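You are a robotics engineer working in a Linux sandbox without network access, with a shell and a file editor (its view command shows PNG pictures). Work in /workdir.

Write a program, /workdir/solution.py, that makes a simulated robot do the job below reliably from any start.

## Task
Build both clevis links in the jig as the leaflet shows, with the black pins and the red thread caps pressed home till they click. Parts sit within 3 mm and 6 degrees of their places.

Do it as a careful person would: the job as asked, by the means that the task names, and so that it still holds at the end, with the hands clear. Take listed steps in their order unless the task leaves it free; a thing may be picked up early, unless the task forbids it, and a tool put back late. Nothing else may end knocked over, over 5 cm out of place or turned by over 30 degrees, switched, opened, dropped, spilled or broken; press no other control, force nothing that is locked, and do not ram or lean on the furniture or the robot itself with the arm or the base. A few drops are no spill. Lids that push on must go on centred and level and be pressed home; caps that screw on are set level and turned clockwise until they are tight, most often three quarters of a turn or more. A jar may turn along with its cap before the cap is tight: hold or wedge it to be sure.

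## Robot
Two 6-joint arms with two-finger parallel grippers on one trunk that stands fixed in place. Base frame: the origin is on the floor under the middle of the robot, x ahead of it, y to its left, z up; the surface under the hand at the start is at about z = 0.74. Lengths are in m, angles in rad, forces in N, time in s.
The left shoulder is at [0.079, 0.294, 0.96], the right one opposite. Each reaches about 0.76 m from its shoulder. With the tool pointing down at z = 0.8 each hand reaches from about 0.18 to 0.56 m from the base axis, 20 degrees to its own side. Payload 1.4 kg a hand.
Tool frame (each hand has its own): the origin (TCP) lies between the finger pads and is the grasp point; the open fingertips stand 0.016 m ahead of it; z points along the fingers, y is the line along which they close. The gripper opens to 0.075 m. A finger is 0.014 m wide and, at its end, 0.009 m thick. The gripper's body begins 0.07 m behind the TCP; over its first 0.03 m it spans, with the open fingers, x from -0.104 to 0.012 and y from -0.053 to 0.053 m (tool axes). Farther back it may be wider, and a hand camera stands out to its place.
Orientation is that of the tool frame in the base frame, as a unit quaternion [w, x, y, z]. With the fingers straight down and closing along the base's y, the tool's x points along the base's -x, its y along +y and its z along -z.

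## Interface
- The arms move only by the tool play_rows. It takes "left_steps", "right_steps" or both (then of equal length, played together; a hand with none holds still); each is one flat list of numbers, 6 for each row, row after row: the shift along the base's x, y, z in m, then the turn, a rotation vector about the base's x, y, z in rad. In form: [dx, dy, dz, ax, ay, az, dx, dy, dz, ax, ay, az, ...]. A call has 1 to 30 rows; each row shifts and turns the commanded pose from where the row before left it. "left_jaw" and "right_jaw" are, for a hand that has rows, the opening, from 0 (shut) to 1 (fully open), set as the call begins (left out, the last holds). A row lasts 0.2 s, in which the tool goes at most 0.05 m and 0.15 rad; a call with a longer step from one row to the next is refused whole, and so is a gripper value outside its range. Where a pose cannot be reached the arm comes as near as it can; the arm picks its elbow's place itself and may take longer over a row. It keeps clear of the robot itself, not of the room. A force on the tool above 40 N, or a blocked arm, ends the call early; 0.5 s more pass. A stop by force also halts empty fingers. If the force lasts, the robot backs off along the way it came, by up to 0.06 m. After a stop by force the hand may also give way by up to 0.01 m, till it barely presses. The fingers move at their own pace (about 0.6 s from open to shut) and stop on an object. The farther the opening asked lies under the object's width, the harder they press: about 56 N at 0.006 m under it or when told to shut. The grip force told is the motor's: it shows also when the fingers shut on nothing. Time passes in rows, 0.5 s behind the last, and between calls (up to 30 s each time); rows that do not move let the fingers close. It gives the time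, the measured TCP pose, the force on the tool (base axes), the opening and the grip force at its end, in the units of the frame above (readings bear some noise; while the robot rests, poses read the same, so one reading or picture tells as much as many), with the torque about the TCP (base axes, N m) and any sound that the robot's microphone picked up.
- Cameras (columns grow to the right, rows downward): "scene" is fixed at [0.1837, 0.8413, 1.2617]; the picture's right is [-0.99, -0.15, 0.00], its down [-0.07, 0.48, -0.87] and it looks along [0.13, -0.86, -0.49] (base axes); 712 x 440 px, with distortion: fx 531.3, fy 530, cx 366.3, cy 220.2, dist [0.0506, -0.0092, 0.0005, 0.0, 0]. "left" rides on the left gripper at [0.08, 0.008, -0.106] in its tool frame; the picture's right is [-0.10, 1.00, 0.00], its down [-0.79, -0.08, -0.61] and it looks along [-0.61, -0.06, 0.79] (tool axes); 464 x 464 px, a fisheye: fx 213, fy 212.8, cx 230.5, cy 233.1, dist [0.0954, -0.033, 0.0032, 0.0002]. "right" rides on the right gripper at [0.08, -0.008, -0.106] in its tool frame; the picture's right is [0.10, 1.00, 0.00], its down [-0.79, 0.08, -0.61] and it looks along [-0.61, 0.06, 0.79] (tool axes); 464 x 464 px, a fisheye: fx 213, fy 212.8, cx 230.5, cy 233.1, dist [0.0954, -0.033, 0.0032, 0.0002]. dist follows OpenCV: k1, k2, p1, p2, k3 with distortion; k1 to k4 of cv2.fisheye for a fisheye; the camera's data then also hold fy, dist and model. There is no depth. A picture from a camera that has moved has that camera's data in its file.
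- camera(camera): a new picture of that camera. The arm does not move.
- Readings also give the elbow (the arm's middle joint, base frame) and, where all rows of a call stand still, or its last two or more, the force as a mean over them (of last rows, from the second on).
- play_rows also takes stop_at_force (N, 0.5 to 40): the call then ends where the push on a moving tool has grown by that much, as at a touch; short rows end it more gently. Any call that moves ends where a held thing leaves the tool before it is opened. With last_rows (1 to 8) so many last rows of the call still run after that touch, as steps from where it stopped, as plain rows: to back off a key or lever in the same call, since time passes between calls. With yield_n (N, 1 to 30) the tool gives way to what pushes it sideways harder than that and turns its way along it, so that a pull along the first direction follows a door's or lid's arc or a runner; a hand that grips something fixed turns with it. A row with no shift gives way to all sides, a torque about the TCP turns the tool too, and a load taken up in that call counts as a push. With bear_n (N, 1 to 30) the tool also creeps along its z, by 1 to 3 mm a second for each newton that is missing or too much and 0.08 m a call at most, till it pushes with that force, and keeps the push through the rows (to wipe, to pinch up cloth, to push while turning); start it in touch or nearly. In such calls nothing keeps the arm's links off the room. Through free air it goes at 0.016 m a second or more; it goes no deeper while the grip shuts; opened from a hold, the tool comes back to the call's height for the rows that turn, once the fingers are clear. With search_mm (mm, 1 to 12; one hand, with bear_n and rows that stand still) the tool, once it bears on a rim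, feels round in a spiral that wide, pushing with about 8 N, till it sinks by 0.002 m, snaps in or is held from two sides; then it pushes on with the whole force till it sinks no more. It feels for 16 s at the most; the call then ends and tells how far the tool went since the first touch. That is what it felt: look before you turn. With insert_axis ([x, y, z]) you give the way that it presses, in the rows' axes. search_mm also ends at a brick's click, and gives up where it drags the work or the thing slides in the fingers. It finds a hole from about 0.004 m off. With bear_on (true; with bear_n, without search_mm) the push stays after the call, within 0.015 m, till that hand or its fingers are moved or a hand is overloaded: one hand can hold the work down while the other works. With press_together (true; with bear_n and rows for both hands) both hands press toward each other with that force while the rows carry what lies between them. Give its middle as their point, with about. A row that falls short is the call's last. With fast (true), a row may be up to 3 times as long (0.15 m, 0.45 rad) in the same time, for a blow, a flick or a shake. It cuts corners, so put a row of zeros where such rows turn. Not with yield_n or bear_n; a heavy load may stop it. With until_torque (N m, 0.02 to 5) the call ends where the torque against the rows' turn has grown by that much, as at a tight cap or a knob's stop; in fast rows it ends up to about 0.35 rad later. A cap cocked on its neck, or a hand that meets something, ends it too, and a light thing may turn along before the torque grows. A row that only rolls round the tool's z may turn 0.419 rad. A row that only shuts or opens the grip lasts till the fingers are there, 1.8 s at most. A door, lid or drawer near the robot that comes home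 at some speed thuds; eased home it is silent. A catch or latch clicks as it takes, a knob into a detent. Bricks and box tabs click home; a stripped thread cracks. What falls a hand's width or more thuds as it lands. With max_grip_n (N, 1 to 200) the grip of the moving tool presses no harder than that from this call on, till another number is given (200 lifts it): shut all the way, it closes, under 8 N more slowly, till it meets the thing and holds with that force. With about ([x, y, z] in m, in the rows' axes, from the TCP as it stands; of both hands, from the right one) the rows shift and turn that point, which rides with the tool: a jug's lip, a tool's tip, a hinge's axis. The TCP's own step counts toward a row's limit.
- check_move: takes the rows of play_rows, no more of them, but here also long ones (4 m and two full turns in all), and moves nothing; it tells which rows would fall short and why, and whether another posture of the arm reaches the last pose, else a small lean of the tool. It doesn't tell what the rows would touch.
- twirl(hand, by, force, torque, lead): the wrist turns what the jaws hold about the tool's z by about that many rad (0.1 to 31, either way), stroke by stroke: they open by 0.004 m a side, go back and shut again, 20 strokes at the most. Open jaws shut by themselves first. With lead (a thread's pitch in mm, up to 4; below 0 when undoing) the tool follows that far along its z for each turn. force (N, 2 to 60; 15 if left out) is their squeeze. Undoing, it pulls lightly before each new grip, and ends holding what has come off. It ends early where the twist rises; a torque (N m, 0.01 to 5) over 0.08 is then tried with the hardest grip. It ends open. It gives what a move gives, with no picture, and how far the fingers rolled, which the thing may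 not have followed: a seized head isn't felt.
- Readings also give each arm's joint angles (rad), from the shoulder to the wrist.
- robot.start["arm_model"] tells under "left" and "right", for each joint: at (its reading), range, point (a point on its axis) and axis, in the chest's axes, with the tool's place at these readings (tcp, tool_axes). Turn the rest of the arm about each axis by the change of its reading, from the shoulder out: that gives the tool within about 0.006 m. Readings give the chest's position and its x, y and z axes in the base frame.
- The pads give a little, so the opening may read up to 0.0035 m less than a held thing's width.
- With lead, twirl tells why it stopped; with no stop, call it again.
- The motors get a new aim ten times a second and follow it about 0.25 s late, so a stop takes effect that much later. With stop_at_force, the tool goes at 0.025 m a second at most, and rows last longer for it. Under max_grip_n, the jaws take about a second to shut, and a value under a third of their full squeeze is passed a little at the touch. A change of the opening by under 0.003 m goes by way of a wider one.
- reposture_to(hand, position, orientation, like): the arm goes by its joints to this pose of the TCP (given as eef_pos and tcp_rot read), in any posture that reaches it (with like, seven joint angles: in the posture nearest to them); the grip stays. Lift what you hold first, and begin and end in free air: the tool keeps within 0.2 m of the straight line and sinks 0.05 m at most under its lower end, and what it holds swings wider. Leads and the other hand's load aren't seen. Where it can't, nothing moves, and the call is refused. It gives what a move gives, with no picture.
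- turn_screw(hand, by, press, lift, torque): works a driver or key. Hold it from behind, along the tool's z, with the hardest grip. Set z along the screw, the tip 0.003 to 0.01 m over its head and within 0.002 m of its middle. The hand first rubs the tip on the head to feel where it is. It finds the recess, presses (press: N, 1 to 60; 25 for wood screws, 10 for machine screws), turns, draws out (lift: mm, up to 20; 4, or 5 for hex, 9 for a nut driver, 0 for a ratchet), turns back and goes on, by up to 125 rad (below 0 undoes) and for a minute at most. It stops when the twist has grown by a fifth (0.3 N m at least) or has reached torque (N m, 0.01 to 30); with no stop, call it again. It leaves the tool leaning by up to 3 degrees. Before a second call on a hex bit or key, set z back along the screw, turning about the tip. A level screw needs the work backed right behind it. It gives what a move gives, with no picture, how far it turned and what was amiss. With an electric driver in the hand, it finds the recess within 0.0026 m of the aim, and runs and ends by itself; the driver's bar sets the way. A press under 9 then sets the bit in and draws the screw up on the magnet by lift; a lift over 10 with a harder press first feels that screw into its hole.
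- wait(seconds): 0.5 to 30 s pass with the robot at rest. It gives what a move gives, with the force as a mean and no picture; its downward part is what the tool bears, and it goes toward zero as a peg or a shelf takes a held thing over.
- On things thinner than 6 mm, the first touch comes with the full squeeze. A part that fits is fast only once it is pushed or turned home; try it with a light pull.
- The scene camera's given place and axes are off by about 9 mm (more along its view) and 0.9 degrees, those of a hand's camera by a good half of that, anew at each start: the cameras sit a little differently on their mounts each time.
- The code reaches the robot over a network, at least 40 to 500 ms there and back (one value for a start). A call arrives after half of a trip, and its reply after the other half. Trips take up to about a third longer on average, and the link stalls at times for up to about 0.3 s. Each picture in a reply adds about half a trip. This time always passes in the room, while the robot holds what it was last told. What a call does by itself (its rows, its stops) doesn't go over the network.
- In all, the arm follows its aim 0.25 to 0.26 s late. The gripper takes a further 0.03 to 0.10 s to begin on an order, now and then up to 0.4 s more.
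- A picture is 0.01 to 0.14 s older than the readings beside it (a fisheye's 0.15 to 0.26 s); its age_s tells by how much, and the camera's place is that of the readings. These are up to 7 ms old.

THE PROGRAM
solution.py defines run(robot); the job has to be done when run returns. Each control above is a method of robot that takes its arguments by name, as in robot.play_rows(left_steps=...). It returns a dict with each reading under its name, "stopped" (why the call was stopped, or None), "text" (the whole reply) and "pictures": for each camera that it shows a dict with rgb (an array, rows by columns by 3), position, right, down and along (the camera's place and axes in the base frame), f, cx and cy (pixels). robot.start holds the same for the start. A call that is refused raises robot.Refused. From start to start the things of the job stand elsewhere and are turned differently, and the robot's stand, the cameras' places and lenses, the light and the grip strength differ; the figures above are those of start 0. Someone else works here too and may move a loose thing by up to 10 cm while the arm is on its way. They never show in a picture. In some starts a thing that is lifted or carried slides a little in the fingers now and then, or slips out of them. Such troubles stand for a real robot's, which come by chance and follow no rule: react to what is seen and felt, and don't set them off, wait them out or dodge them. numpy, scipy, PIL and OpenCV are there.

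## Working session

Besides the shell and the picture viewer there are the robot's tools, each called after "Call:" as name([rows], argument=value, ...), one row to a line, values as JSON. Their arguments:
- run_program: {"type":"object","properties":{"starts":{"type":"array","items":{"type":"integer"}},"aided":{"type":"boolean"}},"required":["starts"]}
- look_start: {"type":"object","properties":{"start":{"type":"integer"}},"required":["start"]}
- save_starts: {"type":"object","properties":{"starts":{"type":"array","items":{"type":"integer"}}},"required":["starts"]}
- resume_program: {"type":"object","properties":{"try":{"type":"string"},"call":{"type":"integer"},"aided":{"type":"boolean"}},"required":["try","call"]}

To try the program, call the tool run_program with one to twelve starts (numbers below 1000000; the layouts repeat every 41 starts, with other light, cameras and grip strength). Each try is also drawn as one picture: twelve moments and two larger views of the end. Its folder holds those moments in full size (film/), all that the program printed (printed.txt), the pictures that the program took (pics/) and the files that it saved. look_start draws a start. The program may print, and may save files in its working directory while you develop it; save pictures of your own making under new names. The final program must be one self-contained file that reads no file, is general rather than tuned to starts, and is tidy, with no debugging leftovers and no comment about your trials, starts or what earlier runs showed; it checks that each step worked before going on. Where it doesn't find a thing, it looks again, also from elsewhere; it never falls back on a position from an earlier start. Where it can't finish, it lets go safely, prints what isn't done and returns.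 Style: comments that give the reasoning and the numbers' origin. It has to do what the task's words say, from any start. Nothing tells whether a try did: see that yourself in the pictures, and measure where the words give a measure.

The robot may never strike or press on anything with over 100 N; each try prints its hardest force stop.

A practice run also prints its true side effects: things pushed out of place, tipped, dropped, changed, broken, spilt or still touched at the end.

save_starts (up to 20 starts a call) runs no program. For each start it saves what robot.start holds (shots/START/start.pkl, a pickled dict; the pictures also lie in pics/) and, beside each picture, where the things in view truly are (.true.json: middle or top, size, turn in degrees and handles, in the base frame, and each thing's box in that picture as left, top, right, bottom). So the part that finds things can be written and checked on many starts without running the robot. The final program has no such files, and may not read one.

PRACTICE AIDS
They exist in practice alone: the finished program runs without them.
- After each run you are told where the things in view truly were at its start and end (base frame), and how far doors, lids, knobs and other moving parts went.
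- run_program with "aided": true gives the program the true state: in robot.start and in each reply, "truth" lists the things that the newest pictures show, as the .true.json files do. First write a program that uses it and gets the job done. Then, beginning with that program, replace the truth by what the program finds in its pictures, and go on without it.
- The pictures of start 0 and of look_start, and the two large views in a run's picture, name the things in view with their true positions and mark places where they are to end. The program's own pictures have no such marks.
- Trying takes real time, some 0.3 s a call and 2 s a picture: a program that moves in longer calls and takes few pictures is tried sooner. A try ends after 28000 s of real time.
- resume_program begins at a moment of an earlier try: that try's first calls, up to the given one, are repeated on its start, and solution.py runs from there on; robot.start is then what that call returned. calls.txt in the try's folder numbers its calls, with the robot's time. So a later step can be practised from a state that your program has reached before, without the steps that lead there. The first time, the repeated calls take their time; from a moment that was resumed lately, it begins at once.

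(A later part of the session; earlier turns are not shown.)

```bash
cd /workdir && cat src/10_geometry.py src/20_vision.py
```

```text
from itertools import product

import cv2
import numpy as np
from scipy.optimize import linear_sum_assignment
from scipy.spatial import ConvexHull
from scipy.spatial.transform import Rotation

MM = 0.001
DEG = np.pi / 180
TABLE = 0.74
UP = np.array([0.0, 0.0, 1.0])
HANDS = ("left", "right")


# ---------------------------------------------------------------- geometry

def unit(v):
    v = np.asarray(v, float)
    return v / (np.linalg.norm(v, axis=-1, keepdims=True) + 1e-12)


def rot(axis, angle):
    """Turn about x, y or z (0, 1, 2); angle may be an array."""
    angle = np.asarray(angle, float)
    R = np.zeros(angle.shape + (3, 3))
    i, j = (axis + 1) % 3, (axis + 2) % 3
    R[..., axis, axis] = 1
    R[..., i, i] = R[..., j, j] = np.cos(angle)
    R[..., j, i] = np.sin(angle)
    R[..., i, j] = -np.sin(angle)
    return R


def pose(p=(0, 0, 0), R=np.eye(3)):
    p, R = np.asarray(p, float), np.asarray(R, float)
    T = np.zeros(np.broadcast_shapes(p.shape[:-1], R.shape[:-2]) + (4, 4))
    T[..., :3, :3], T[..., :3, 3], T[..., 3, 3] = R, p, 1
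    return T


def inv(T):
    R = np.swapaxes(T[..., :3, :3], -1, -2)
    return pose(-(R @ T[..., :3, 3:])[..., 0], R)


def act(T, P):
    """The points P carried by the pose T, or by each pose of a stack."""
    moved = np.asarray(P, float) @ np.swapaxes(T[..., :3, :3], -1, -2)
    return moved + (T[:3, 3] if T.ndim == 2 else T[..., None, :3, 3])


def twist(x):
    return pose(x[:3], Rotation.from_rotvec(x[3:6]).as_matrix())


def untwist(T):
    return np.r_[T[:3, 3], Rotation.from_matrix(T[:3, :3]).as_rotvec()]


def step_between(A, B):
    """Shift and turn from pose A to pose B, in the base's axes."""
    return np.r_[B[:3, 3] - A[:3, 3], Rotation.from_matrix(B[:3, :3] @ A[:3, :3].T).as_rotvec()]


def stepped(T, step):
    return pose(T[:3, 3] + step[:3], Rotation.from_rotvec(step[3:]).as_matrix() @ T[:3, :3])


def raised(T, height):
    return pose((0, 0, height)) @ T


def heading(v):
    return np.arctan2(v[..., 1], v[..., 0])


def wrap(angle):
    return (angle + np.pi) % (2 * np.pi) - np.pi


def spread(shift, turn, axes=np.eye(3), about=(0, 0, 0)):
    """Covariance of a pose in its own frame, from deviations in mm and degrees
    along the given axes (columns), the turns being about the given point."""
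    B = np.zeros((6, 6))
    B[:3, :3] = axes * np.multiply(shift, MM)
    B[3:, 3:] = axes * np.multiply(turn, DEG)
    B[:3, 3:] = np.cross(about, B[3:, 3:].T).T
    return B @ B.T


def grid(xs, ys, z):
    X, Y = np.meshgrid(xs, ys, indexing="ij")
    return np.dstack([X, Y, np.full_like(X, z)])


# ---------------------------------------------------------------- the arms' joints
# Lengths, offsets and ranges are those of robot.start["arm_model"]. The two
# arms are mirror images. The model's third joint is fixed and is left out.

MIRROR = {"left": -1.0, "right": 1.0}
LINKS = np.array([0.264, 0.2522, 0.074])
ELBOW_ZERO = 0.2402
LEAST_BEND = 0.2        # a nearly straight elbow cannot steer outward, so that counts as a limit too
WRIST_TO_TCP = np.array([0.044, 0.0, 0.1663])
JOINT_LOW = np.array([-2.583, -1.536, 0.035, -1.536, 0.035, -2.059])
JOINT_HIGH = np.array([3.019, 2.059, 3.054, 1.536, 3.107, 2.059])
DOWN = np.diag([-1.0, 1.0, -1.0])


def shoulder(hand):
    return np.array([0.06, -0.3 * MIRROR[hand], 0.96])


def tool_axes(yaw, tilt=0.0):
    """Fingers down, the camera looking along yaw; tilt swings the tips that way."""
    return rot(2, yaw) @ rot(1, -np.asarray(tilt)) @ DOWN


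def link_angles(q):
    return np.stack([q[..., 1], q[..., 1] + q[..., 2] - ELBOW_ZERO, q[..., 1:4].sum(-1)], -1)


def forward(hand, q):
    m, a = MIRROR[hand], link_angles(q)
    out, turn = 0.02 + np.sin(a) @ LINKS, m * q[..., 0]
    R = (rot(2, turn) @ rot(1, a[..., 2] - np.pi) @ rot(0, m * (np.pi / 2 - q[..., 4]))
         @ DOWN @ rot(2, m * q[..., 5]))
    wrist = np.stack([out * np.cos(turn), out * np.sin(turn), np.cos(a) @ LINKS], -1)
    return pose(shoulder(hand) + wrist + R @ WRIST_TO_TCP, R)


def inverse(hand, T):
    """Joint angles (elbow up) for tool poses, and the least room (rad) that a joint has left."""
    m, R = MIRROR[hand], T[..., :3, :3]
    wrist = T[..., :3, 3] - R @ WRIST_TO_TCP - shoulder(hand)
    turn = heading(wrist)
    M = rot(2, -turn) @ R
    pitch = np.arctan2(M[..., 0, 2], M[..., 2, 2]) % (2 * np.pi)
    roll = np.arcsin(np.clip(M[..., 1, 2], -1, 1))
    spin = np.swapaxes(rot(1, pitch - np.pi) @ rot(0, roll) @ DOWN, -1, -2) @ M
    upper, fore, short = LINKS
    out = np.hypot(wrist[..., 0], wrist[..., 1]) - 0.02 - short * np.sin(pitch)
    up = wrist[..., 2] - short * np.cos(pitch)
    cosine = (out ** 2 + up ** 2 - upper ** 2 - fore ** 2) / (2 * upper * fore)
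    bend = np.arccos(np.clip(cosine, -1, 1))
    lift = np.arctan2(out, up) - np.arctan2(fore * np.sin(bend), upper + fore * np.cos(bend))
    q = np.stack([m * turn, lift, bend + ELBOW_ZERO, pitch - lift - bend - ELBOW_ZERO,
                  np.pi / 2 - m * roll, m * heading(spin[..., 0])], -1)
    room = np.minimum(q - JOINT_LOW, JOINT_HIGH - q).min(-1)
    return q, np.minimum(room, np.where(cosine > 1, 1 - cosine, bend) - LEAST_BEND)


# ---------------------------------------------------------------- pictures

class View:
    """A picture with its lens and its place T (columns: right, down, along)."""

    def __init__(self, picture):
        self.rgb = np.asarray(picture["rgb"], np.float32)
        u, _, vt = np.linalg.svd(np.array([picture[k] for k in ("right", "down", "along")], float).T)
        self.T = pose(picture["position"], u @ vt)
        self.f = np.array([picture["f"], picture["fy"]], float)
        # The lens data count from the picture's corner, OpenCV from the first pixel's middle.
        self.c = np.array([picture["cx"], picture["cy"]], float) - 0.5
        self.k = np.array(picture["dist"], float)
        self.cache = {}

    def balance(self, table_colour):
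        """Scale the colours so that the table is a grey of 180, also where its red runs into the limit of 255."""
        rgb, clipped = self.rgb * (180 / table_colour).astype(np.float32), np.clip(self.rgb / 10 - 24.2, 0, 1)
        self.rgb = rgb + clipped * (1 - clipped[..., 2:]) * (rgb.max(-1, keepdims=True) - rgb)
        self.cache = {}

    def bent(self, angle):
        s, k = angle * angle, self.k
        return 1 + s * (k[0] + s * (k[1] + s * (k[2] + s * k[3])))

    def pixel(self, P):
        """Pixels of points given in the camera's own frame."""
        r = np.hypot(P[..., 0], P[..., 1]) + 1e-12
        angle = np.minimum(np.arctan2(r, P[..., 2]), 1.6)
        return P[..., :2] * (angle * self.bent(angle) / r)[..., None] * self.f + self.c

    def project(self, P):
        return self.pixel((np.asarray(P, float) - self.T[:3, 3]) @ self.T[:3, :3])

    def ray(self, uv):
        n = (np.asarray(uv, float) - self.c) / self.f
        r = angle = np.hypot(n[..., 0], n[..., 1]) + 1e-12
        for _ in range(8):
            angle = r / self.bent(angle)
        own = np.concatenate([n * (np.sin(angle) / r)[..., None], np.cos(angle)[..., None]], -1)
        return own @ self.T[:3, :3].T

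    def on_level(self, uv, z):
        d = self.ray(uv)
        return self.T[:3, 3] + d * ((z - self.T[2, 3]) / np.minimum(d[..., 2], -1e-3))[..., None]

    def inside(self, uv, border=6):
        """The fisheye shows a disc of about 250 px radius, cut by the frame."""
        size = np.array(self.rgb.shape[1::-1])
        return ((np.linalg.norm(uv - self.c, axis=-1) < 250 - border)
                & (uv > border).all(-1) & (uv < size - 1 - border).all(-1))

    def channel(self, weights):
        """A weighted sum of the colours, and its smoothed slopes."""
        if weights not in self.cache:
            image = self.rgb @ np.array(weights, np.float32)
            soft = cv2.GaussianBlur(image, (0, 0), 0.9)
            self.cache[weights] = image, np.dstack(np.gradient(soft)[::-1])
        return self.cache[weights]


def sample(image, uv, how=cv2.INTER_LINEAR):
    uv = np.asarray(uv, np.float32)
    return cv2.remap(image, uv[..., 0], uv[..., 1], how, borderMode=cv2.BORDER_REPLICATE)


GREY = (0.33, 0.34, 0.33)


# ---------------------------------------------------------------- solid models

def box(xs, ys, zs):
    return np.array([(x, y, z) for x in xs for y in ys for z in zs], float)


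def lathe(profile, axis=2, at=(0, 0, 0), n=24):
    """Corner points of a round body; profile lists (radius, place along the axis)."""
    a = (np.arange(n) + 0.5) * 2 * np.pi / n
    grow = 2 / (1 + np.cos(np.pi / n))      # the polygon's mean radius is then the round one
    rings = [np.c_[r * grow * np.cos(a), r * grow * np.sin(a), np.full(n, h)] for r, h in profile]
    return np.roll(np.concatenate(rings), axis - 2, axis=1) + at


class Shape:
    """Convex pieces (given in mm) and points on those of their edges that a camera can see.

    An edge's tone says how the shape's colour channel changes on crossing it into
    the piece: +1 rises, -1 falls, 0 either way."""

    def __init__(self, channel=GREY):
        self.channel = channel
        self.planes, self.corners, self.marks = [], [], np.zeros((0, 16))

    def piece(self, points, outline=None, top=None, gap=1.5):
        """outline: tone of the piece's silhouette; top: tone of its top face's rim."""
        points = np.asarray(points, float) * MM
        hull = ConvexHull(points)
        self.planes.append(np.unique(hull.equations.round(7), axis=0))
        self.corners.append(points[hull.vertices])
        for face, (corners, neighbours) in enumerate(zip(hull.simplices, hull.neighbors)):
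            for k, other in enumerate(neighbours):
                n1, n2 = hull.equations[face, :3], hull.equations[other, :3]
                rim = top is not None and max(n1[2], n2[2]) > 0.99 and n1 @ n2 < 0.85
                if other > face and n1 @ n2 < 0.9999 and (rim or outline is not None):
                    a, b = points[np.delete(corners, k)]
                    if np.cross(n1, n2) @ (b - a) < 0:
                        a, b = b, a
                    tones = top if outline is None else outline, top if rim else np.nan
                    self.line(a, b, n1, n2, tones, gap, len(self.planes) - 1)
        return self

    def line(self, a, b, n1, n2, tones, gap, owner):
        length = np.linalg.norm(b - a)
        count = max(1, round(length / (gap * MM)))
        rest = np.r_[(b - a) / length, n1, n2, tones, length / count, owner]
        rows = [np.r_[a + (i + 0.5) / count * (b - a), rest] for i in range(count)]
        self.marks = np.vstack([self.marks] + rows)

    def wire(self, points, facing, tone, gap=1.5):
        """An edge that is seen whenever the direction `facing` looks at the camera."""
        points = np.asarray(points, float) * MM
            self.line(a, b, facing, np.zeros(3), (tone, np.nan), gap, -1)
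        return self

    def ring(self, at, radius, tone, axis=2, side=1, n=20):
        points = lathe([(radius, 0)], axis, at, n)[::side]
        return self.wire(np.vstack([points, points[:1]]), np.eye(3)[axis] * side, tone)

    def joined(self):
        """Drop the edges that lie on another piece, where pieces merge into one face."""
        for i, planes in enumerate(self.planes):
            within = (self.marks[:, :3] @ planes[:, :3].T + planes[:, 3]).max(1) < 0.02 * MM
            self.marks = self.marks[~within | np.isin(self.marks[:, 15], (i, -1))]
        return self

    def hides(self, eye, P, grow=0.0, owner=None):
        """Which of the points P lie in or behind a piece, seen from eye."""
        hidden = np.zeros(len(P), bool)
        for i, planes in enumerate(self.planes):
            start = planes[:, :3] @ eye + planes[:, 3] - grow
            rate = (P - eye) @ planes[:, :3].T
            t = -start / np.where(np.abs(rate) < 1e-12, 1e-12, rate)
            hit = np.where(rate < 0, t, 0).max(1) < np.minimum(np.where(rate < 0, 1, t).min(1), 1)
            hidden |= hit if owner is None else hit & (owner != i)
        return hidden

    def edges(self, eye):
        """Points, directions (the piece on their left), tones and lengths of the edges seen from eye."""
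        m = self.marks
        front1, front2 = (((eye - m[:, :3]) * m[:, k:k + 3]).sum(1) > 0 for k in (6, 9))
        rim = front1 & front2 & ~np.isnan(m[:, 13])
        way = np.where(np.where(rim, m[:, 8] > m[:, 11], front1), 1, -1)
        tone = np.where(rim, m[:, 13], m[:, 12])
        seen = np.flatnonzero((front1 != front2) | rim)
        near = m[seen, :3] + unit(eye - m[seen, :3]) * 0.3 * MM
        seen = seen[~self.hides(eye, near, 0.0, m[seen, 15])]
        return m[seen, :3], m[seen, 3:6] * way[seen, None], tone[seen], m[seen, 14]


# ---------------------------------------------------------------- fitting a model to a picture

class Outline:
    """The visible edges of a shape at pose T in one picture, and how they move with the pose."""

    def __init__(self, view, shape, T, screens=()):
        own = inv(view.T) @ T
        P, D, tone, length = shape.edges(inv(own)[:3, 3])
        uv = view.pixel(act(own, P))
        along = (view.pixel(act(own, P + D * 1e-4)) - uv) * 1e4
        length = length * np.linalg.norm(along, axis=1)
        keep = view.inside(uv) & (length > 0.2)
        for screen, at, grow in screens:
            keep[keep] = ~screen.hides((inv(at) @ view.T)[:3, 3], act(inv(at) @ T, P[keep]), grow)
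        self.view, self.P, self.uv, self.tone = view, P[keep], uv[keep], tone[keep]
        self.length = np.minimum(length[keep], 4.0)
        self.normal = unit(along[keep])[:, ::-1] * (1, -1)
        self.image, self.slope = view.channel(shape.channel)
        moves = [np.tile(e, (len(self.P), 1)) for e in np.eye(3)] + [np.cross(e, self.P) for e in np.eye(3)]
        self.flow = np.stack([(view.pixel(act(own, self.P + 1e-5 * m)) - self.uv) * 1e5 for m in moves], -1)

    def support(self, shifts):
        """For each trial shift of the pose, the share of the outline that lies on a like edge."""
        pick = slice(None, None, max(1, len(self.P) // 160))
        flow, weight = self.flow[pick], self.length[pick]
        uv = self.uv[pick] + (shifts @ flow.reshape(-1, 6).T).reshape(len(shifts), -1, 2)
        slope = sample(self.slope, uv)
        size = np.hypot(slope[..., 0], slope[..., 1])
        cosine = (slope * self.normal[pick].astype(np.float32)).sum(-1) / (size + 1e-3)
        cosine = np.where(self.tone[pick] == 0, np.abs(cosine), np.maximum(cosine * self.tone[pick], 0))
        return (cosine ** 4 * size / (size + 4)) @ weight / weight.sum()

    def offsets(self, reach):
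        """How far along its normal each point has to go to the nearest strong edge, and that edge's slope."""
        d = np.arange(-reach - 1.5, reach + 1.6, 0.5)
        line = self.uv[:, None] + d[:, None] * self.normal[:, None]
        side = self.normal[:, None, ::-1] * (0.7, -0.7)
        p = sum(sample(self.image, line + s * side, cv2.INTER_CUBIC) for s in (-1, 0, 1)) / 3
        g = (p[:, 3:-1] - p[:, 1:-3]) / 2 + (p[:, 4:] - p[:, :-4]) / 4
        like = np.where(self.tone[:, None] == 0, np.abs(g), g * self.tone[:, None])
        a, mid, b = like[:, :-2], like[:, 1:-1], like[:, 2:]
        height = np.where((mid >= a) & (mid > b), np.maximum(mid, 0), 0)
        where = d[3:-3] + np.clip(0.25 * (a - b) / np.minimum(a + b - 2 * mid, -1e-6), -0.5, 0.5)
        best = (np.sqrt(height) * np.exp(-0.5 * (where / (0.6 * reach)) ** 2)).argmax(1)
        rows = np.arange(len(best))
        return where[rows, best], height[rows, best] * np.sign(g[rows, best + 1])


class Fit:
    """A pose with its covariance; match is the share of the visible outline that was found."""

    def __init__(self, T, cov, match=0.0, length=0.0, support=0.0):
        self.T, self.cov, self.match, self.length, self.support = T, cov, match, length, support


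def root(cov):
    values, vectors = np.linalg.eigh(cov)
    return vectors * np.sqrt(np.maximum(values, 0))


def search(view, shape, T, cov, screens=(), trials=1500):
    """The pose within the covariance whose outline lies best on the picture's edges."""
    outline = Outline(view, shape, T, screens)
    if len(outline.P) < 8:
        return T
    B, rng = root(cov), np.random.default_rng(0)
    x = np.vstack([np.zeros(6), rng.normal(size=(trials, 6)) * 1.3])
    # Later rounds scatter round the best trials, by about a pixel along each of the pose's ways.
    _, pixels, ways = np.linalg.svd((outline.flow @ B).reshape(-1, 6) / np.sqrt(len(outline.P)),
                                    full_matrices=False)
    for width in (1.5, 0.8, 0.4, None):
        score = outline.support(x @ B.T) - 0.004 * (x * x).sum(1)
        best = x[np.argsort(-score)[:12]]
        if width:
            noise = rng.normal(size=(12 * 25, 6)) * np.minimum(width / (pixels + 1e-9), 0.5 * width)
            x = np.vstack([best, np.repeat(best, 25, 0) + noise @ ways])
    return T @ twist(B @ best[0])


def fit(view, shape, T, cov, screens=(), trials=1500, start=None):
    """Refine the expected pose T (with covariance cov) of a shape by the edges in one picture.

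    screens lists (shape, pose, margin) of what may stand in the way."""
    at = search(view, shape, T, cov, screens, trials) if start is None else start
    B = root(cov)
    x = np.r_[np.linalg.lstsq(B, untwist(inv(T) @ at), rcond=1e-6)[0], 0.0]
    for reach in (3.0, 2.0, 2.0):
        outline = Outline(view, shape, T @ twist(B @ x[:6]), screens)
        if outline.length.sum() < 15:
            return Fit(T, cov)
        offset, height = outline.offsets(reach)
        # Blur moves all edges toward their dark or bright side by some 0.2 px; that is the seventh unknown.
        J = np.c_[np.einsum("ni,nij->nj", outline.normal, outline.flow) @ B, 0.2 * np.sign(height)]
        offset = offset + J[:, :6] @ x[:6]
        # Edge points are good to about 0.3 px, and their errors hang together over some 8 px.
        trust = outline.length / 8 / 0.3 ** 2 * height ** 2 / (height ** 2 + 25)
        for _ in range(4):
            weight = trust / (1 + ((offset - J @ x) / (0.25 * reach)) ** 2)
            H = np.eye(7) + J.T @ (J * weight[:, None])
            x = np.linalg.solve(H, J.T @ (weight * offset))
    found = (np.abs(offset - J @ x) < 0.8) & (np.abs(height) > 2.5)
    return Fit(T @ twist(B @ x[:6]), B @ np.linalg.inv(H)[:6, :6] @ B.T,
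               outline.length @ found / outline.length.sum(), outline.length.sum(),
               outline.support(np.zeros((1, 6)))[0])


def silhouette(view, shape, T):
    """A mask of the pixels that a shape covers."""
    mask = np.zeros(view.rgb.shape[:2], np.uint8)
    for corners in shape.corners:
        # The lens bends long edges, so points between the corners are drawn too.
        points = np.vstack([corners, ((corners[:, None] + corners) / 2).reshape(-1, 3)]) if len(corners) < 20 else corners
        hull = cv2.convexHull(np.round(view.project(act(T, points)) * 8).astype(np.int32))
        cv2.fillConvexPoly(mask, hull, 1, shift=3)
    return mask
```

```bash
cd /workdir && cat src/30_models.py src/35_calibration.py
```

```text
# ---------------------------------------------------------------- the gripper, the jig and the parts
# All sizes are in mm and were measured from hand camera pictures.

def camera_mount(hand):
    """The camera's place in the tool frame, as the robot's data give it."""
    m = MIRROR[hand]
    axes = np.array([[0, 1, 0], [-0.7918, 0, -0.6108], [-0.6108, 0, 0.7918]]).T
    return pose((0.08, -0.008 * m, -0.106), rot(2, -5.7 * DEG * m) @ axes)


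def finger_outlines(opening):
    """The edges of both fingers that the hand's own camera sees against the table."""
    rim = np.array([(5.7, 21.3, -44), (5.5, 15.7, -30), (6.8, 8.2, -15), (5.4, 6.0, -2), (6, 2.7, 15.5),
                    (6, 0.6, 16), (5.5, 0, 16), (-4, 0, 16), (-5.4, 0, 15), (-16.5, 0.2, 5),
                    (-29.4, 0.9, -10), (-42.7, 1.9, -25)]) + (0, opening / MM / 2, 0)
    shape = Shape()
    for side in (1, -1):
        shape.wire((rim * (1, side, 1))[::side], (0.6, 0, -0.8), -1)
    return shape


def gripper(opening):
    """The fingers and the body as solids, for what they hide from the camera."""
    tip = np.vstack([box((-5, 6), (0, 2.7), (16,)), box((-33, 6.5), (0, 8.4), (-15,))])
    base = np.vstack([box((-33, 6.5), (0, 8.4), (-15,)), box((-60, 6), (0,), (-40,)), box((-60, 6), (24,), (-48,)),
                      box((-70, 12), (-20, 24), (-62,))])
    shape = Shape().piece(box((-104, 12), (-55, 55), (-100, -58)))
    for side in (1, -1):
        for piece in (tip, base):
            shape.piece((piece + (0, opening / MM / 2, 0)) * (1, side, 1))
    return shape


# The jig's frame lies in the middle of the plate's top, x toward the long nest.
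PLATE = np.array([70.2, 138.2, 12.0])
NESTS = {"blue": (40, 60, 16), "green": (-40, 48, 9)}       # x of the nest, y of its holes and of its pegs
SADDLE = 6.5


def jig_shape():
    shape = Shape().piece(box((-PLATE[0], PLATE[0]), (-PLATE[1], PLATE[1]), (-11.1, 0)), outline=-1, gap=5)
    for x, hole, peg in NESTS.values():
        shape.piece(box((x - 8.9, x + 8.9), (13.5 - hole, hole - 13.5), (0, SADDLE)), top=1, gap=3)
        for end in (1, -1):
            shape.piece(lathe([(3.7, SADDLE), (3.7, 12.7), (1.6, 15.8)], at=(x, end * peg, 0), n=8))
            shape.ring((x, end * hole, 0), 6.1, 0, n=10)
            for side in (1, -1):
                shape.piece(box((x + side * 12.9, x + side * 16.3), (end * (hole - 7.7), end * (hole + 33.7)),
                                (0, 3.9)), top=1, gap=3)
    return shape


JIG = jig_shape()

# The rack's frame lies on the table under the middle of its row of caps, x toward its tall block.
CRADLES = [pose((0, y * MM, 14 * MM), rot(1, -np.pi / 2)) for y in (-60, -20, 20, 60)]
WARM = (1, 0, -1)
RACK = (Shape(WARM).piece(box((-22.4, 74), (-85, 85), (0, 6)), outline=1, gap=5)
        .piece(box((38, 74), (-85, 85), (6, 29)), outline=1, gap=5).joined())


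def bar_shape(nest, channel):
    """x runs along the bar."""
    _, hole, peg = NESTS[nest]
    shape = Shape(channel).piece(box((-hole, hole), (-8.7, 8.7), (-4.4, 4.4)), outline=1, gap=2.5)
    for end in (1, -1):
        shape.piece(lathe([(12.5, -4.4), (12.5, 4.4)], at=(end * hole, 0, 0)), outline=1)
        for side in (1, -1):
            shape.ring((end * hole, 0, side * 4.4), 8.0, -1, side=side, n=16)
            shape.ring((end * peg, 0, side * 4.4), 3.9, -1, side=side, n=10)
    return shape.joined()


def fork_shape():
    """The origin lies between the ears' holes, x runs toward the stud and z along the holes."""
    a = np.linspace(90, 270, 11) * DEG
    ear = np.vstack([12.3 * np.c_[np.cos(a), np.sin(a)], [(19.2, -12.3), (19.2, 12.3)]])
    shape = Shape().piece(box((19.2, 28.9), (-12.3, 12.3), (-11.9, 11.9)), outline=0, top=0)
    for side in (1, -1):
        shape.piece([(x, y, side * z) for x, y in ear for z in (6.7, 11.9)], outline=0, top=0)
        shape.ring((0, 0, side * 11.9), 5.2, 0, side=side, n=14)
    shape.piece(lathe([(8.95, 28.9), (8.95, 35.4), (7.95, 36.4)], axis=0, n=16), outline=0)
    return shape.piece(lathe([(5.7, 36.4), (5.7, 57.6), (4.5, 58.8)], axis=0, n=16), outline=0).joined()


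# The round parts have their origin in the middle, and go in along their -z.
BUSH = (Shape(WARM).piece(lathe([(9.8, 3.1), (9.8, 5.5)]), outline=1)
        .piece(lathe([(6.2, -5.5), (7.2, -4.5), (7.2, 3.1)]), outline=1)
        .ring((0, 0, 5.5), 4.9, -1, n=16).ring((0, 0, -5.5), 4.9, -1, side=-1, n=16))
PIN = (Shape().piece(lathe([(8.5, 8.2), (9, 8.7), (9, 19.3), (7.4, 20.9)]), outline=-1)
       .piece(lathe([(3.8, -21.5), (4.9, -19.5), (4.9, 8.2)], n=16), outline=0).ring((0, 0, 21.5), 3.4, 1, n=12))
CAP = Shape((1, -1, 0)).piece(lathe([(8, -11), (8, 9.1), (6.1, 11)]), outline=1).ring((0, 0, -11), 5.9, -1, side=-1, n=14)
FORK = fork_shape()
SHAPES = {"blue": bar_shape("blue", (-1, 0, 1)), "green": bar_shape("green", (-0.7, 1, -0.3)),
          "bush": BUSH, "fork": FORK, "pin": PIN, "cap": CAP}


# ---------------------------------------------------------------- where the hands truly are

def gravity_torques(hand, q):
    """What the arm's own weight (links of about 1.3, 1.0, 0.45, 0.4 and 0.7 kg) puts on each joint."""
    upper, fore, short = np.moveaxis(np.sin(link_angles(q)) * LINKS, -1, 0)
    mass = (forward(hand, q) @ (-0.04, 0, -0.1, 1))[..., :3] - shoulder(hand)
    out, aside, _ = np.moveaxis((rot(2, -MIRROR[hand] * q[..., 0]) @ mass[..., None])[..., 0], -1, 0)
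    pitch = 0.4 * short + 0.7 * (out - 0.02 - upper - fore)
    elbow = pitch + 2.05 * fore
    return 9.81 * np.stack([0 * out, elbow + 3.2 * upper, elbow, pitch, 0.7 * MIRROR[hand] * aside, 0 * out], -1)


class Calibration:
    """A Kalman filter over what makes the readings differ from the truth, fed by sightings of the jig.

    For each arm it holds six joint offsets, the joints' give under the arm's weight, their play,
    and the camera's seat on the hand; then the jig's x, y, z and turn."""

    GIVE = np.array([0, 0.0006, 0.0015, 0.003, 0.003, 0])       # rad per N m
    PLAY = np.array([0, 0, 0, 0.003, 0.003, 0])                 # rad, to the side that the weight pulls

    def __init__(self):
        arm = np.r_[np.full(6, 0.025), self.GIVE * 0.6, self.PLAY * 0.4, np.full(6, 0.01)]
        self.x = np.tile(np.r_[np.zeros(6), self.GIVE, self.PLAY, np.zeros(6)], 3)[:52]
        self.x[48:] = 0.33, 0, TABLE + PLATE[2] * MM, 0
        self.cov = np.diag(np.r_[arm, arm, 0.05, 0.05, 0.001, 0.2] ** 2)
        self.seat = {hand: camera_mount(hand) for hand in HANDS}

    @staticmethod
    def own(hand):
        return slice(0, 24) if hand == "left" else slice(24, 48)

    def jig(self, x=None):
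        x = self.x if x is None else x
        return pose(x[48:51], rot(2, x[51]))

    def mount(self, hand, x=None):
        return self.seat[hand] @ twist((self.x if x is None else x)[self.own(hand)][18:])

    def error(self, hand, q, x=None):
        offset, give, play, _ = (self.x if x is None else x)[self.own(hand)].reshape(4, 6)
        torque = gravity_torques(hand, q)
        return offset + give * torque + play * np.tanh(torque / 0.1)

    def tool(self, hand, q, x=None):
        return forward(hand, q + self.error(hand, q, x))

    def joints(self, hand, T):
        """The joint readings at which the tool truly is at T, and the room that the joints have left."""
        true, room = inverse(hand, T)
        q = true - self.error(hand, true - self.error(hand, true))
        straight = np.minimum(q[..., 2], true[..., 2]) - ELBOW_ZERO - LEAST_BEND
        within = np.minimum(q - JOINT_LOW, JOINT_HIGH - q).min(-1)
        return q, np.where(room < -LEAST_BEND, room, np.minimum(within, straight))

    def camera(self, hand, q, x=None):
        return self.tool(hand, q, x) @ self.mount(hand, x)

    def set_seat(self, hand, seat, cov):
        self.seat[hand] = seat
        part = slice(self.own(hand).stop - 6, self.own(hand).stop)
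        self.cov[part, part] = cov

    def expect(self, hand, q):
        """The jig's pose in the camera's frame, how it changes with the state, and its scatter."""
        def seen(x):
            return inv(self.camera(hand, q, x)) @ self.jig(x)

        T = seen(self.x)
        J = np.zeros((6, 52))
        for i in np.r_[self.own(hand), 48:52]:
            if self.cov[i, i] > 0:
                J[:, i] = untwist(inv(T) @ seen(self.x + 1e-5 * np.eye(52)[i])) * 1e5
        # What no parameter explains is about 0.7 mm and 0.15 degrees at the fingers.
        return T, J, spread(0.7, 0.15, about=inv(self.mount(hand) @ T)[:3, 3])

    def update(self, hand, q, seen, cov):
        before = self.x
        for _ in range(2):
            T, J, scatter = self.expect(hand, q)
            gain = self.cov @ J.T @ np.linalg.inv(J @ self.cov @ J.T + cov + scatter)
            self.x = before + gain @ (untwist(inv(T) @ seen) + J @ (self.x - before))
        self.cov = self.cov - gain @ J @ self.cov
```

```bash
cd /workdir && cat src/40_room.py src/45_arm.py src/50_scene.py
```

```text
# ---------------------------------------------------------------- room for the hand

def finger_points():
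    """Points on one finger, from its pad (y = 0) outward; rows: z, back edge, thickness."""
    cuts = [(16, -5, 4), (13, -8, 9), (10, -11.5, 9), (6, -15.5, 9), (1, -20, 9), (-5, -25, 9), (-12, -31, 9),
            (-20, -38, 11), (-30, -47, 16), (-42, -58, 21)]
    return np.array([(x, y, z) for z, back, thick in cuts for y in (0, thick)
                     for x in ((6, 2, -1.5, back) if z > 14 else (6, back))]) * MM


FINGER = finger_points()
# The body as the robot's data bound it, the wrist behind it, and the camera on its bracket.
BODY = np.vstack([box(np.linspace(-104, 12, 7), np.linspace(-53, 53, 7), (-68,)),
                  box((-104, -46, 12), (-53, 0, 53), (-100,)), lathe([(48, -150), (48, -220)], at=(-44, 0, 0), n=10),
                  box((30, 50), (-10, 10), (-112,)), box((74, 102), (-22, 0, 22), (-102, -130))]) * MM
# The corners that the robot's own check for meeting itself goes by.
CORNERS = np.vstack([box((-20, -68), (-52, 52), (-68,)), box((-104, 12), (-25, 25), (-70,)),
                     box((74, 88, 102), (-18, 18), (-116,)), box((88,), (-18, 18), (-102, -130))]) * MM
PLATFORM = np.array([0.168, 0.868])         # the front and the top of the slab that carries the arms
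MAP_CORNER, MAP_SIZE = np.array([0.1, -0.64]), (760, 1280)      # the map of heights has cells of 1 mm


def fingers(T, opening):
    own = FINGER + np.multiply.outer(np.asarray(opening) / 2, (0, 1, 0))[..., None, :]
    own = np.concatenate([own, own * (1, -1, 1)], -2)
    return own @ np.swapaxes(T[..., :3, :3], -1, -2) + T[..., None, :3, 3]


def gap_to_robot(hand, T, opening):
    """The least distance of the hand from the platform and from its own arm's foot."""
    P = np.concatenate([act(T, CORNERS), fingers(T, opening)[..., 7::6, :]], -2)
    foot = np.maximum(np.linalg.norm(P[..., :2] - shoulder(hand)[:2], axis=-1) - 0.06, P[..., 2] - 1.03)
    return np.minimum((P[..., ::2] - PLATFORM).max(-1), foot).min(-1)


def cells(P):
    return np.clip(np.rint((P[..., :2] - MAP_CORNER) / MM).astype(np.int32), 0, np.subtract(MAP_SIZE, 1))


class Room:
    """How high things stand over each spot of the table, with 1, 4 and 10 mm to spare round them."""

    def __init__(self, things, walls):
        top = np.full(MAP_SIZE, TABLE, np.float32)
        pieces = [act(T, corners) for shape, T in things for corners in shape.corners]
        for P in sorted(pieces, key=lambda P: P[:, 2].max()):
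            cv2.fillConvexPoly(top, cv2.convexHull(cells(P)[:, ::-1].copy()), float(P[:, 2].max()))
        self.tight, self.near, self.wide = (cv2.dilate(top, np.ones((n, n), np.uint8)) for n in (3, 9, 21))
        self.walls = walls

    @staticmethod
    def gap(heights, P):
        return (P[..., 2] - heights[tuple(np.moveaxis(cells(P), -1, 0))]).min(-1)

    def travel_gap(self, hand, T, opening, load):
        P = np.concatenate([act(T, np.vstack([BODY, load])), fingers(T, opening)], -2)
        return np.min([self.gap(self.wide, P), self.gap(self.walls, P), gap_to_robot(hand, T, opening) + 5 * MM], 0)


# ---------------------------------------------------------------- moving an arm

FULL_OPENING = 0.075
# A joint only moves once its command leads it by about so much (rad): friction over stiffness.
DEAD_BAND = np.array([4, 7, 8, 8, 5, 4]) * 1e-3
STIFFNESS = np.array([80, 80, 80, 10, 10, 10.0])        # N m per rad, from the forces read under a known lead
NO_LOAD = np.zeros((0, 3))


class Trouble(Exception):
    """A step did not go as it should."""


class Arm:
    """One arm. Poses given to it and told by it are true ones, as far as the calibration knows."""

    def __init__(self, robot, hand, calibration):
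        self.robot, self.hand, self.calibration = robot, hand, calibration
        self.note(robot.start)
        self.aim = self.read                # the commanded pose, kept in step with the robot's
        self.droop = np.zeros(6)            # how far the joints come to rest from their command
        self.jaw = self.width
        self.heard = ""
        self.table_colour = None

    def note(self, reply):
        w, x, y, z = reply[self.hand + "_tcp_rot"]
        self.read = pose(reply[self.hand + "_eef_pos"], Rotation.from_quat([x, y, z, w]).as_matrix())
        self.q = inverse(self.hand, self.read)[0]
        self.width = reply[self.hand + "_gripper_width"]

    def pose(self):
        return self.calibration.tool(self.hand, self.q)

    def joints(self, T):
        return self.calibration.joints(self.hand, T)[0]

    def reaches(self, T):
        return self.calibration.joints(self.hand, T)[1] > 0.02

    def play(self, commands, jaw=None, **how):
        """Send one row for each commanded pose, or more where a step is too long for one."""
        rows, aim = [], self.aim
        for T in commands:
            step = step_between(aim, T)
            count = int(max(np.linalg.norm(step[:3]) / 0.049, np.linalg.norm(step[3:]) / 0.148)) + 1
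            for left in range(count, 0, -1):
                # The robot keeps four decimals of a row, so the aim is tracked with just those.
                rows.append((step_between(aim, T) / left).round(4))
                aim = stepped(aim, rows[-1])
        if jaw is not None:
            self.jaw = float(np.clip(jaw, 0, FULL_OPENING))
            how[self.hand + "_jaw"] = self.jaw / FULL_OPENING
        for i in range(0, len(rows), 30):
            reply = self.robot.play_rows(**{self.hand + "_steps": np.ravel(rows[i:i + 30]).tolist()}, **how)
            self.note(reply)
            self.heard += " ".join(line for line in reply["text"].split("\n") if "sound" in line)
            if reply["stopped"] or any(word in reply["text"] for word in ("out of reach", "would meet")):
                self.aim = self.read
                raise Trouble(f"the {self.hand} arm was stopped: {reply['stopped'] or reply['text'][:200]}")
        self.aim = aim
        return reply

    def command(self, q):
        return forward(self.hand, np.clip(q + self.droop, JOINT_LOW + 0.005, JOINT_HIGH - 0.005))

    def follow(self, path, jaw=None, free=True):
        """Go through these joint readings, leading each joint by its friction; free: nothing is touched."""
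        path = np.vstack([self.q, path])
        lead, commands = np.zeros(6), []
        for a, b in zip(path, path[1:]):
            lead = np.clip(0.6 * DEAD_BAND * (b - a) / 0.003 + lead, -0.6 * DEAD_BAND, 0.6 * DEAD_BAND)
            commands.append(self.command(b + lead))
        # A picture is a quarter of a second old; the still row lets the arm come to rest before one.
        self.play(commands + commands[-1:], jaw)
        if free:
            self.droop += 0.25 * np.clip(path[-1] - self.q, -0.02, 0.02)

    def straight(self, A, B, step):
        """Joint readings along the straight line from pose A to pose B."""
        move = step_between(A, B)
        count = int(max(np.linalg.norm(move[:3]) / step, np.linalg.norm(move[3:]) / 0.14)) + 1
        return list(self.joints(np.array([stepped(A, move * (i + 1) / count) for i in range(count)])))

    def line(self, *poses, step=0.03, jaw=None, free=True):
        poses = (self.pose(),) + poses
        self.follow([q for A, B in zip(poses, poses[1:]) for q in self.straight(A, B, step)], jaw, free)

    def aloft(self, T, height):
        """T raised to a height, and drawn toward the shoulder where it would be out of reach."""
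        inward = unit((shoulder(self.hand) - T[:3, 3]) * (1, 1, 0))
        options = pose(np.outer(np.arange(12) * 0.01, inward)) @ raised(T, max(0, height - T[2, 3]))
        return options[np.argmax(self.reaches(options))]

    def swing(self, A, B, pull):
        """Poses from A to B by way of the joints, so that the wrist never winds up. The tool stays
        as high as on the straight line, and is drawn toward the shoulder by pull halfway."""
        t = np.linspace(0, 1, 61)[:, None]
        poses = self.calibration.tool(self.hand, self.joints(A) * (1 - t) + self.joints(B) * t)
        poses[:, 2, 3] = np.maximum(poses[:, 2, 3], np.linspace(A[2, 3], B[2, 3], len(t)))
        poses[:, :2, 3] += pull * np.sin(np.pi * t) * unit(shoulder(self.hand)[:2] - poses[:, :2, 3])
        return poses

    def travel(self, T, room, jaw=None, load=NO_LOAD):
        """Go to T over everything on the table, as low as 12 mm to spare allow: a load that slips falls less far."""
        here, opening, best = self.pose(), max(self.width, jaw or 0), (-np.inf, None)
        for height in (0.80, 0.82, 0.84, 0.87, 0.90, 0.94, 0.98):
            for pull in (0, 0.05, -0.04, 0.1):
                poses = self.swing(self.aloft(here, height), self.aloft(T, height), pull)
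                gap = min(room.travel_gap(self.hand, poses, opening, load).min(), 12 * MM)
                if gap > best[0] + MM and (self.calibration.joints(self.hand, poses[1:])[1] > -0.1).all():
                    best = gap, poses
            if best[0] > 11 * MM:
                break
        poses = best[1]
        if poses is None:
            raise Trouble(f"the {self.hand} arm finds no way")
        steps = np.array([step_between(P, Q) for P, Q in zip(poses, poses[1:])])
        rows = np.r_[0, np.maximum(np.linalg.norm(steps[:, :3], axis=1) / 0.043,
                                   np.linalg.norm(steps[:, 3:], axis=1) / 0.132).cumsum()]
        marks = np.linspace(0, rows[-1], int(rows[-1]) + 2)[1:]
        path = list(np.array([np.interp(marks, rows, joint) for joint in self.joints(poses).T]).T)
        # The arm cuts corners, so it is given a row to catch up at each.
        if poses[0, 2, 3] > here[2, 3] + MM:
            path = self.straight(here, poses[0], 0.03) + [self.joints(poses[0])] + path
        if poses[-1, 2, 3] > T[2, 3] + MM:
            path += path[-1:] + self.straight(poses[-1], T, 0.025)
        self.follow(path, jaw)

    def look(self):
        view = View(self.robot.camera(camera=self.hand)["pictures"][self.hand])
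        view.hand, view.q, view.width = self.hand, self.q, self.width
        if self.table_colour is not None:
            view.balance(self.table_colour)
        place_view(self.calibration, view)
        return view


# ---------------------------------------------------------------- the first look round

# Tool poses for the left hand (x, y, z, yaw, tilt) and its opening; the right hand mirrors them.
# Together they show the whole table within reach, and the jig with the wrist in many postures.
SURVEY = [(0.29, 0.32, 0.92, 0, -15, 0.02), (0.46, 0.31, 0.92, 0, 15, 0.075), (0.36, 0.24, 0.90, -85, 0, 0.075),
          (0.36, 0.10, 0.87, -100, 0, 0.02), (0.46, 0.12, 0.92, -20, 20, 0.075), (0.34, 0.04, 0.87, 30, -5, 0.02),
          (0.31, 0.14, 0.90, -10, -15, 0.02)]
PARKING = (0.29, 0.33, 1.08, 5, 25)


def own_side(hand, x, y, z, yaw, tilt):
    side = -MIRROR[hand]
    return pose((x, side * y, z), tool_axes(side * yaw * DEG, tilt * DEG))


def find_seat(hand, views):
    """The camera's true place on the hand, from the fingers' outlines at several openings."""
    mount = camera_mount(hand)
    # The given place is off by some 5 mm, more along the view, and by half a degree.
    T, cov = inv(mount), spread((5, 5, 9), 0.6, mount[:3, :3], mount[:3, 3])
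    for view in views:
        view.T = np.eye(4)
        found = fit(view, finger_outlines(view.width), T, cov, trials=3000)
        if found.match > 0.7:
            T, cov = found.T, found.cov + spread(0.1, 0.05)
    return inv(T), spread(0.3, 0.6, about=T[:3, 3])


def plain_sight(view, things=()):
    """A mask of the pixels that show neither the hand nor one of these things, given as (shape, pose)."""
    hidden = silhouette(view, *view.gripper[:2])
    hidden[np.flatnonzero(hidden[:, 231])[0] + 10:] = 1
    hidden = cv2.dilate(hidden, np.ones((5, 5), np.uint8))
    for shape, T in things:
        hidden |= silhouette(view, shape, T)
    frame = view.inside(np.dstack(np.indices(hidden.shape)[::-1]), 10)
    return (frame & (cv2.dilate(hidden, np.ones((5, 5), np.uint8)) == 0)).astype(np.float32)


def top_view(views, images, masks, points):
    """The mean of the images at these points of the room, near cameras counting most; 0 where none sees."""
    total, weights = 0, 1e-3
    for view, image, mask in zip(views, images, masks):
        uv, ray = view.project(points), points - view.T[:3, 3]
        weight = sample(mask, uv, cv2.INTER_NEAREST) * (0.1 / (ray * ray).sum(-1)) ** 4
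        total, weights = total + weight * sample(image, uv), weights + weight
    return (total / weights).astype(np.float32)


def rough_jig(views):
    """The jig's pose but for a half turn: where a dark oblong of its size lies on the bright table."""
    cell = 0.004
    xs, ys = np.arange(0.14, 0.70, cell), np.arange(-0.42, 0.46, cell)
    points = grid(xs, ys, TABLE + PLATE[2] * MM)
    dark = top_view(views, [np.clip(4 - view.rgb.mean(-1) / 30, -1, 1) for view in views],
                    [plain_sight(view) for view in views], points)
    best = (-1, None)
    local = grid(np.arange(-42, 43) * cell, np.arange(-42, 43) * cell, 0)
    for yaw in np.arange(-90, 90, 3) * DEG:
        beyond = (np.abs(local @ rot(2, yaw))[..., :2] - PLATE[:2] * MM).max(-1)
        inner, outer = (-0.02 < beyond) & (beyond < 0), (0 < beyond) & (beyond < 0.016)
        score = cv2.filter2D(dark, -1, inner / inner.sum() - outer / outer.sum(), borderType=cv2.BORDER_CONSTANT)
        i = np.unravel_index(score.argmax(), score.shape)
        best = max(best, (score[i], pose(points[i], rot(2, yaw))), key=lambda entry: entry[0])
    return best[1]


def table_colour(views):
    """The colour of the bare table, which fills most of these pictures' upper halves."""
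    pixels = np.vstack([view.rgb[40:200:4, 110:350:4].reshape(-1, 3) for view in views])
    grey = pixels.mean(1)
    return np.median(pixels[(grey > np.percentile(grey, 60)) & (grey <= np.percentile(grey, 90))], axis=0)


def place_view(calibration, view):
    view.T = calibration.camera(view.hand, view.q)
    view.tool, view.jig = calibration.tool(view.hand, view.q), None
    view.gripper = gripper(view.width), view.tool, 2 * MM


def sight_jig(calibration, view, screens=()):
    """Fit the jig in a picture; if it shows well, the calibration learns from it.
    view.jig is then the jig's pose as this picture has it, else None."""
    T, J, scatter = calibration.expect(view.hand, view.q)
    place_view(calibration, view)
    cov = J @ calibration.cov @ J.T + 3 * scatter
    found = fit(view, JIG, calibration.jig(), cov, [view.gripper, *screens],
                trials=4000 if np.trace(cov[:3, :3]) > 1e-4 else 500)
    if found.match > 0.65 and found.length > 350:
        seen = inv(view.T) @ found.T
        calibration.update(view.hand, view.q, seen, found.cov)
        place_view(calibration, view)
        view.jig = view.T @ seen
    return found


def calibrate(calibration, views):
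    for hand in HANDS:
        calibration.set_seat(hand, *find_seat(hand, [view for view in views if view.hand == hand]))
    for view in views:
        place_view(calibration, view)
    T = rough_jig(views)
    # The nearest pictures tell which way round the jig lies: its two nests differ in length.
    views = sorted(views, key=lambda view: np.linalg.norm(view.T[:3, 3] - T[:3, 3]))
    turns = [T, T @ pose(R=rot(2, np.pi))]
    votes = [sum(fit(view, JIG, turn, spread(8, 2), [view.gripper], 4000).match for view in views[:3]) for turn in turns]
    T = turns[np.argmax(votes)]
    calibration.x[48:50], calibration.x[51] = T[:2, 3], heading(T[:3, 0])
    calibration.cov[[48, 49, 51], [48, 49, 51]] = np.array([0.008, 0.008, 0.04]) ** 2
    sightings = {hand: 0 for hand in HANDS}
    for view in views:
        sight_jig(calibration, view)
        sightings[view.hand] += view.jig is not None
    for view in views:
        place_view(calibration, view)
    return min(sightings.values()) >= 3
```

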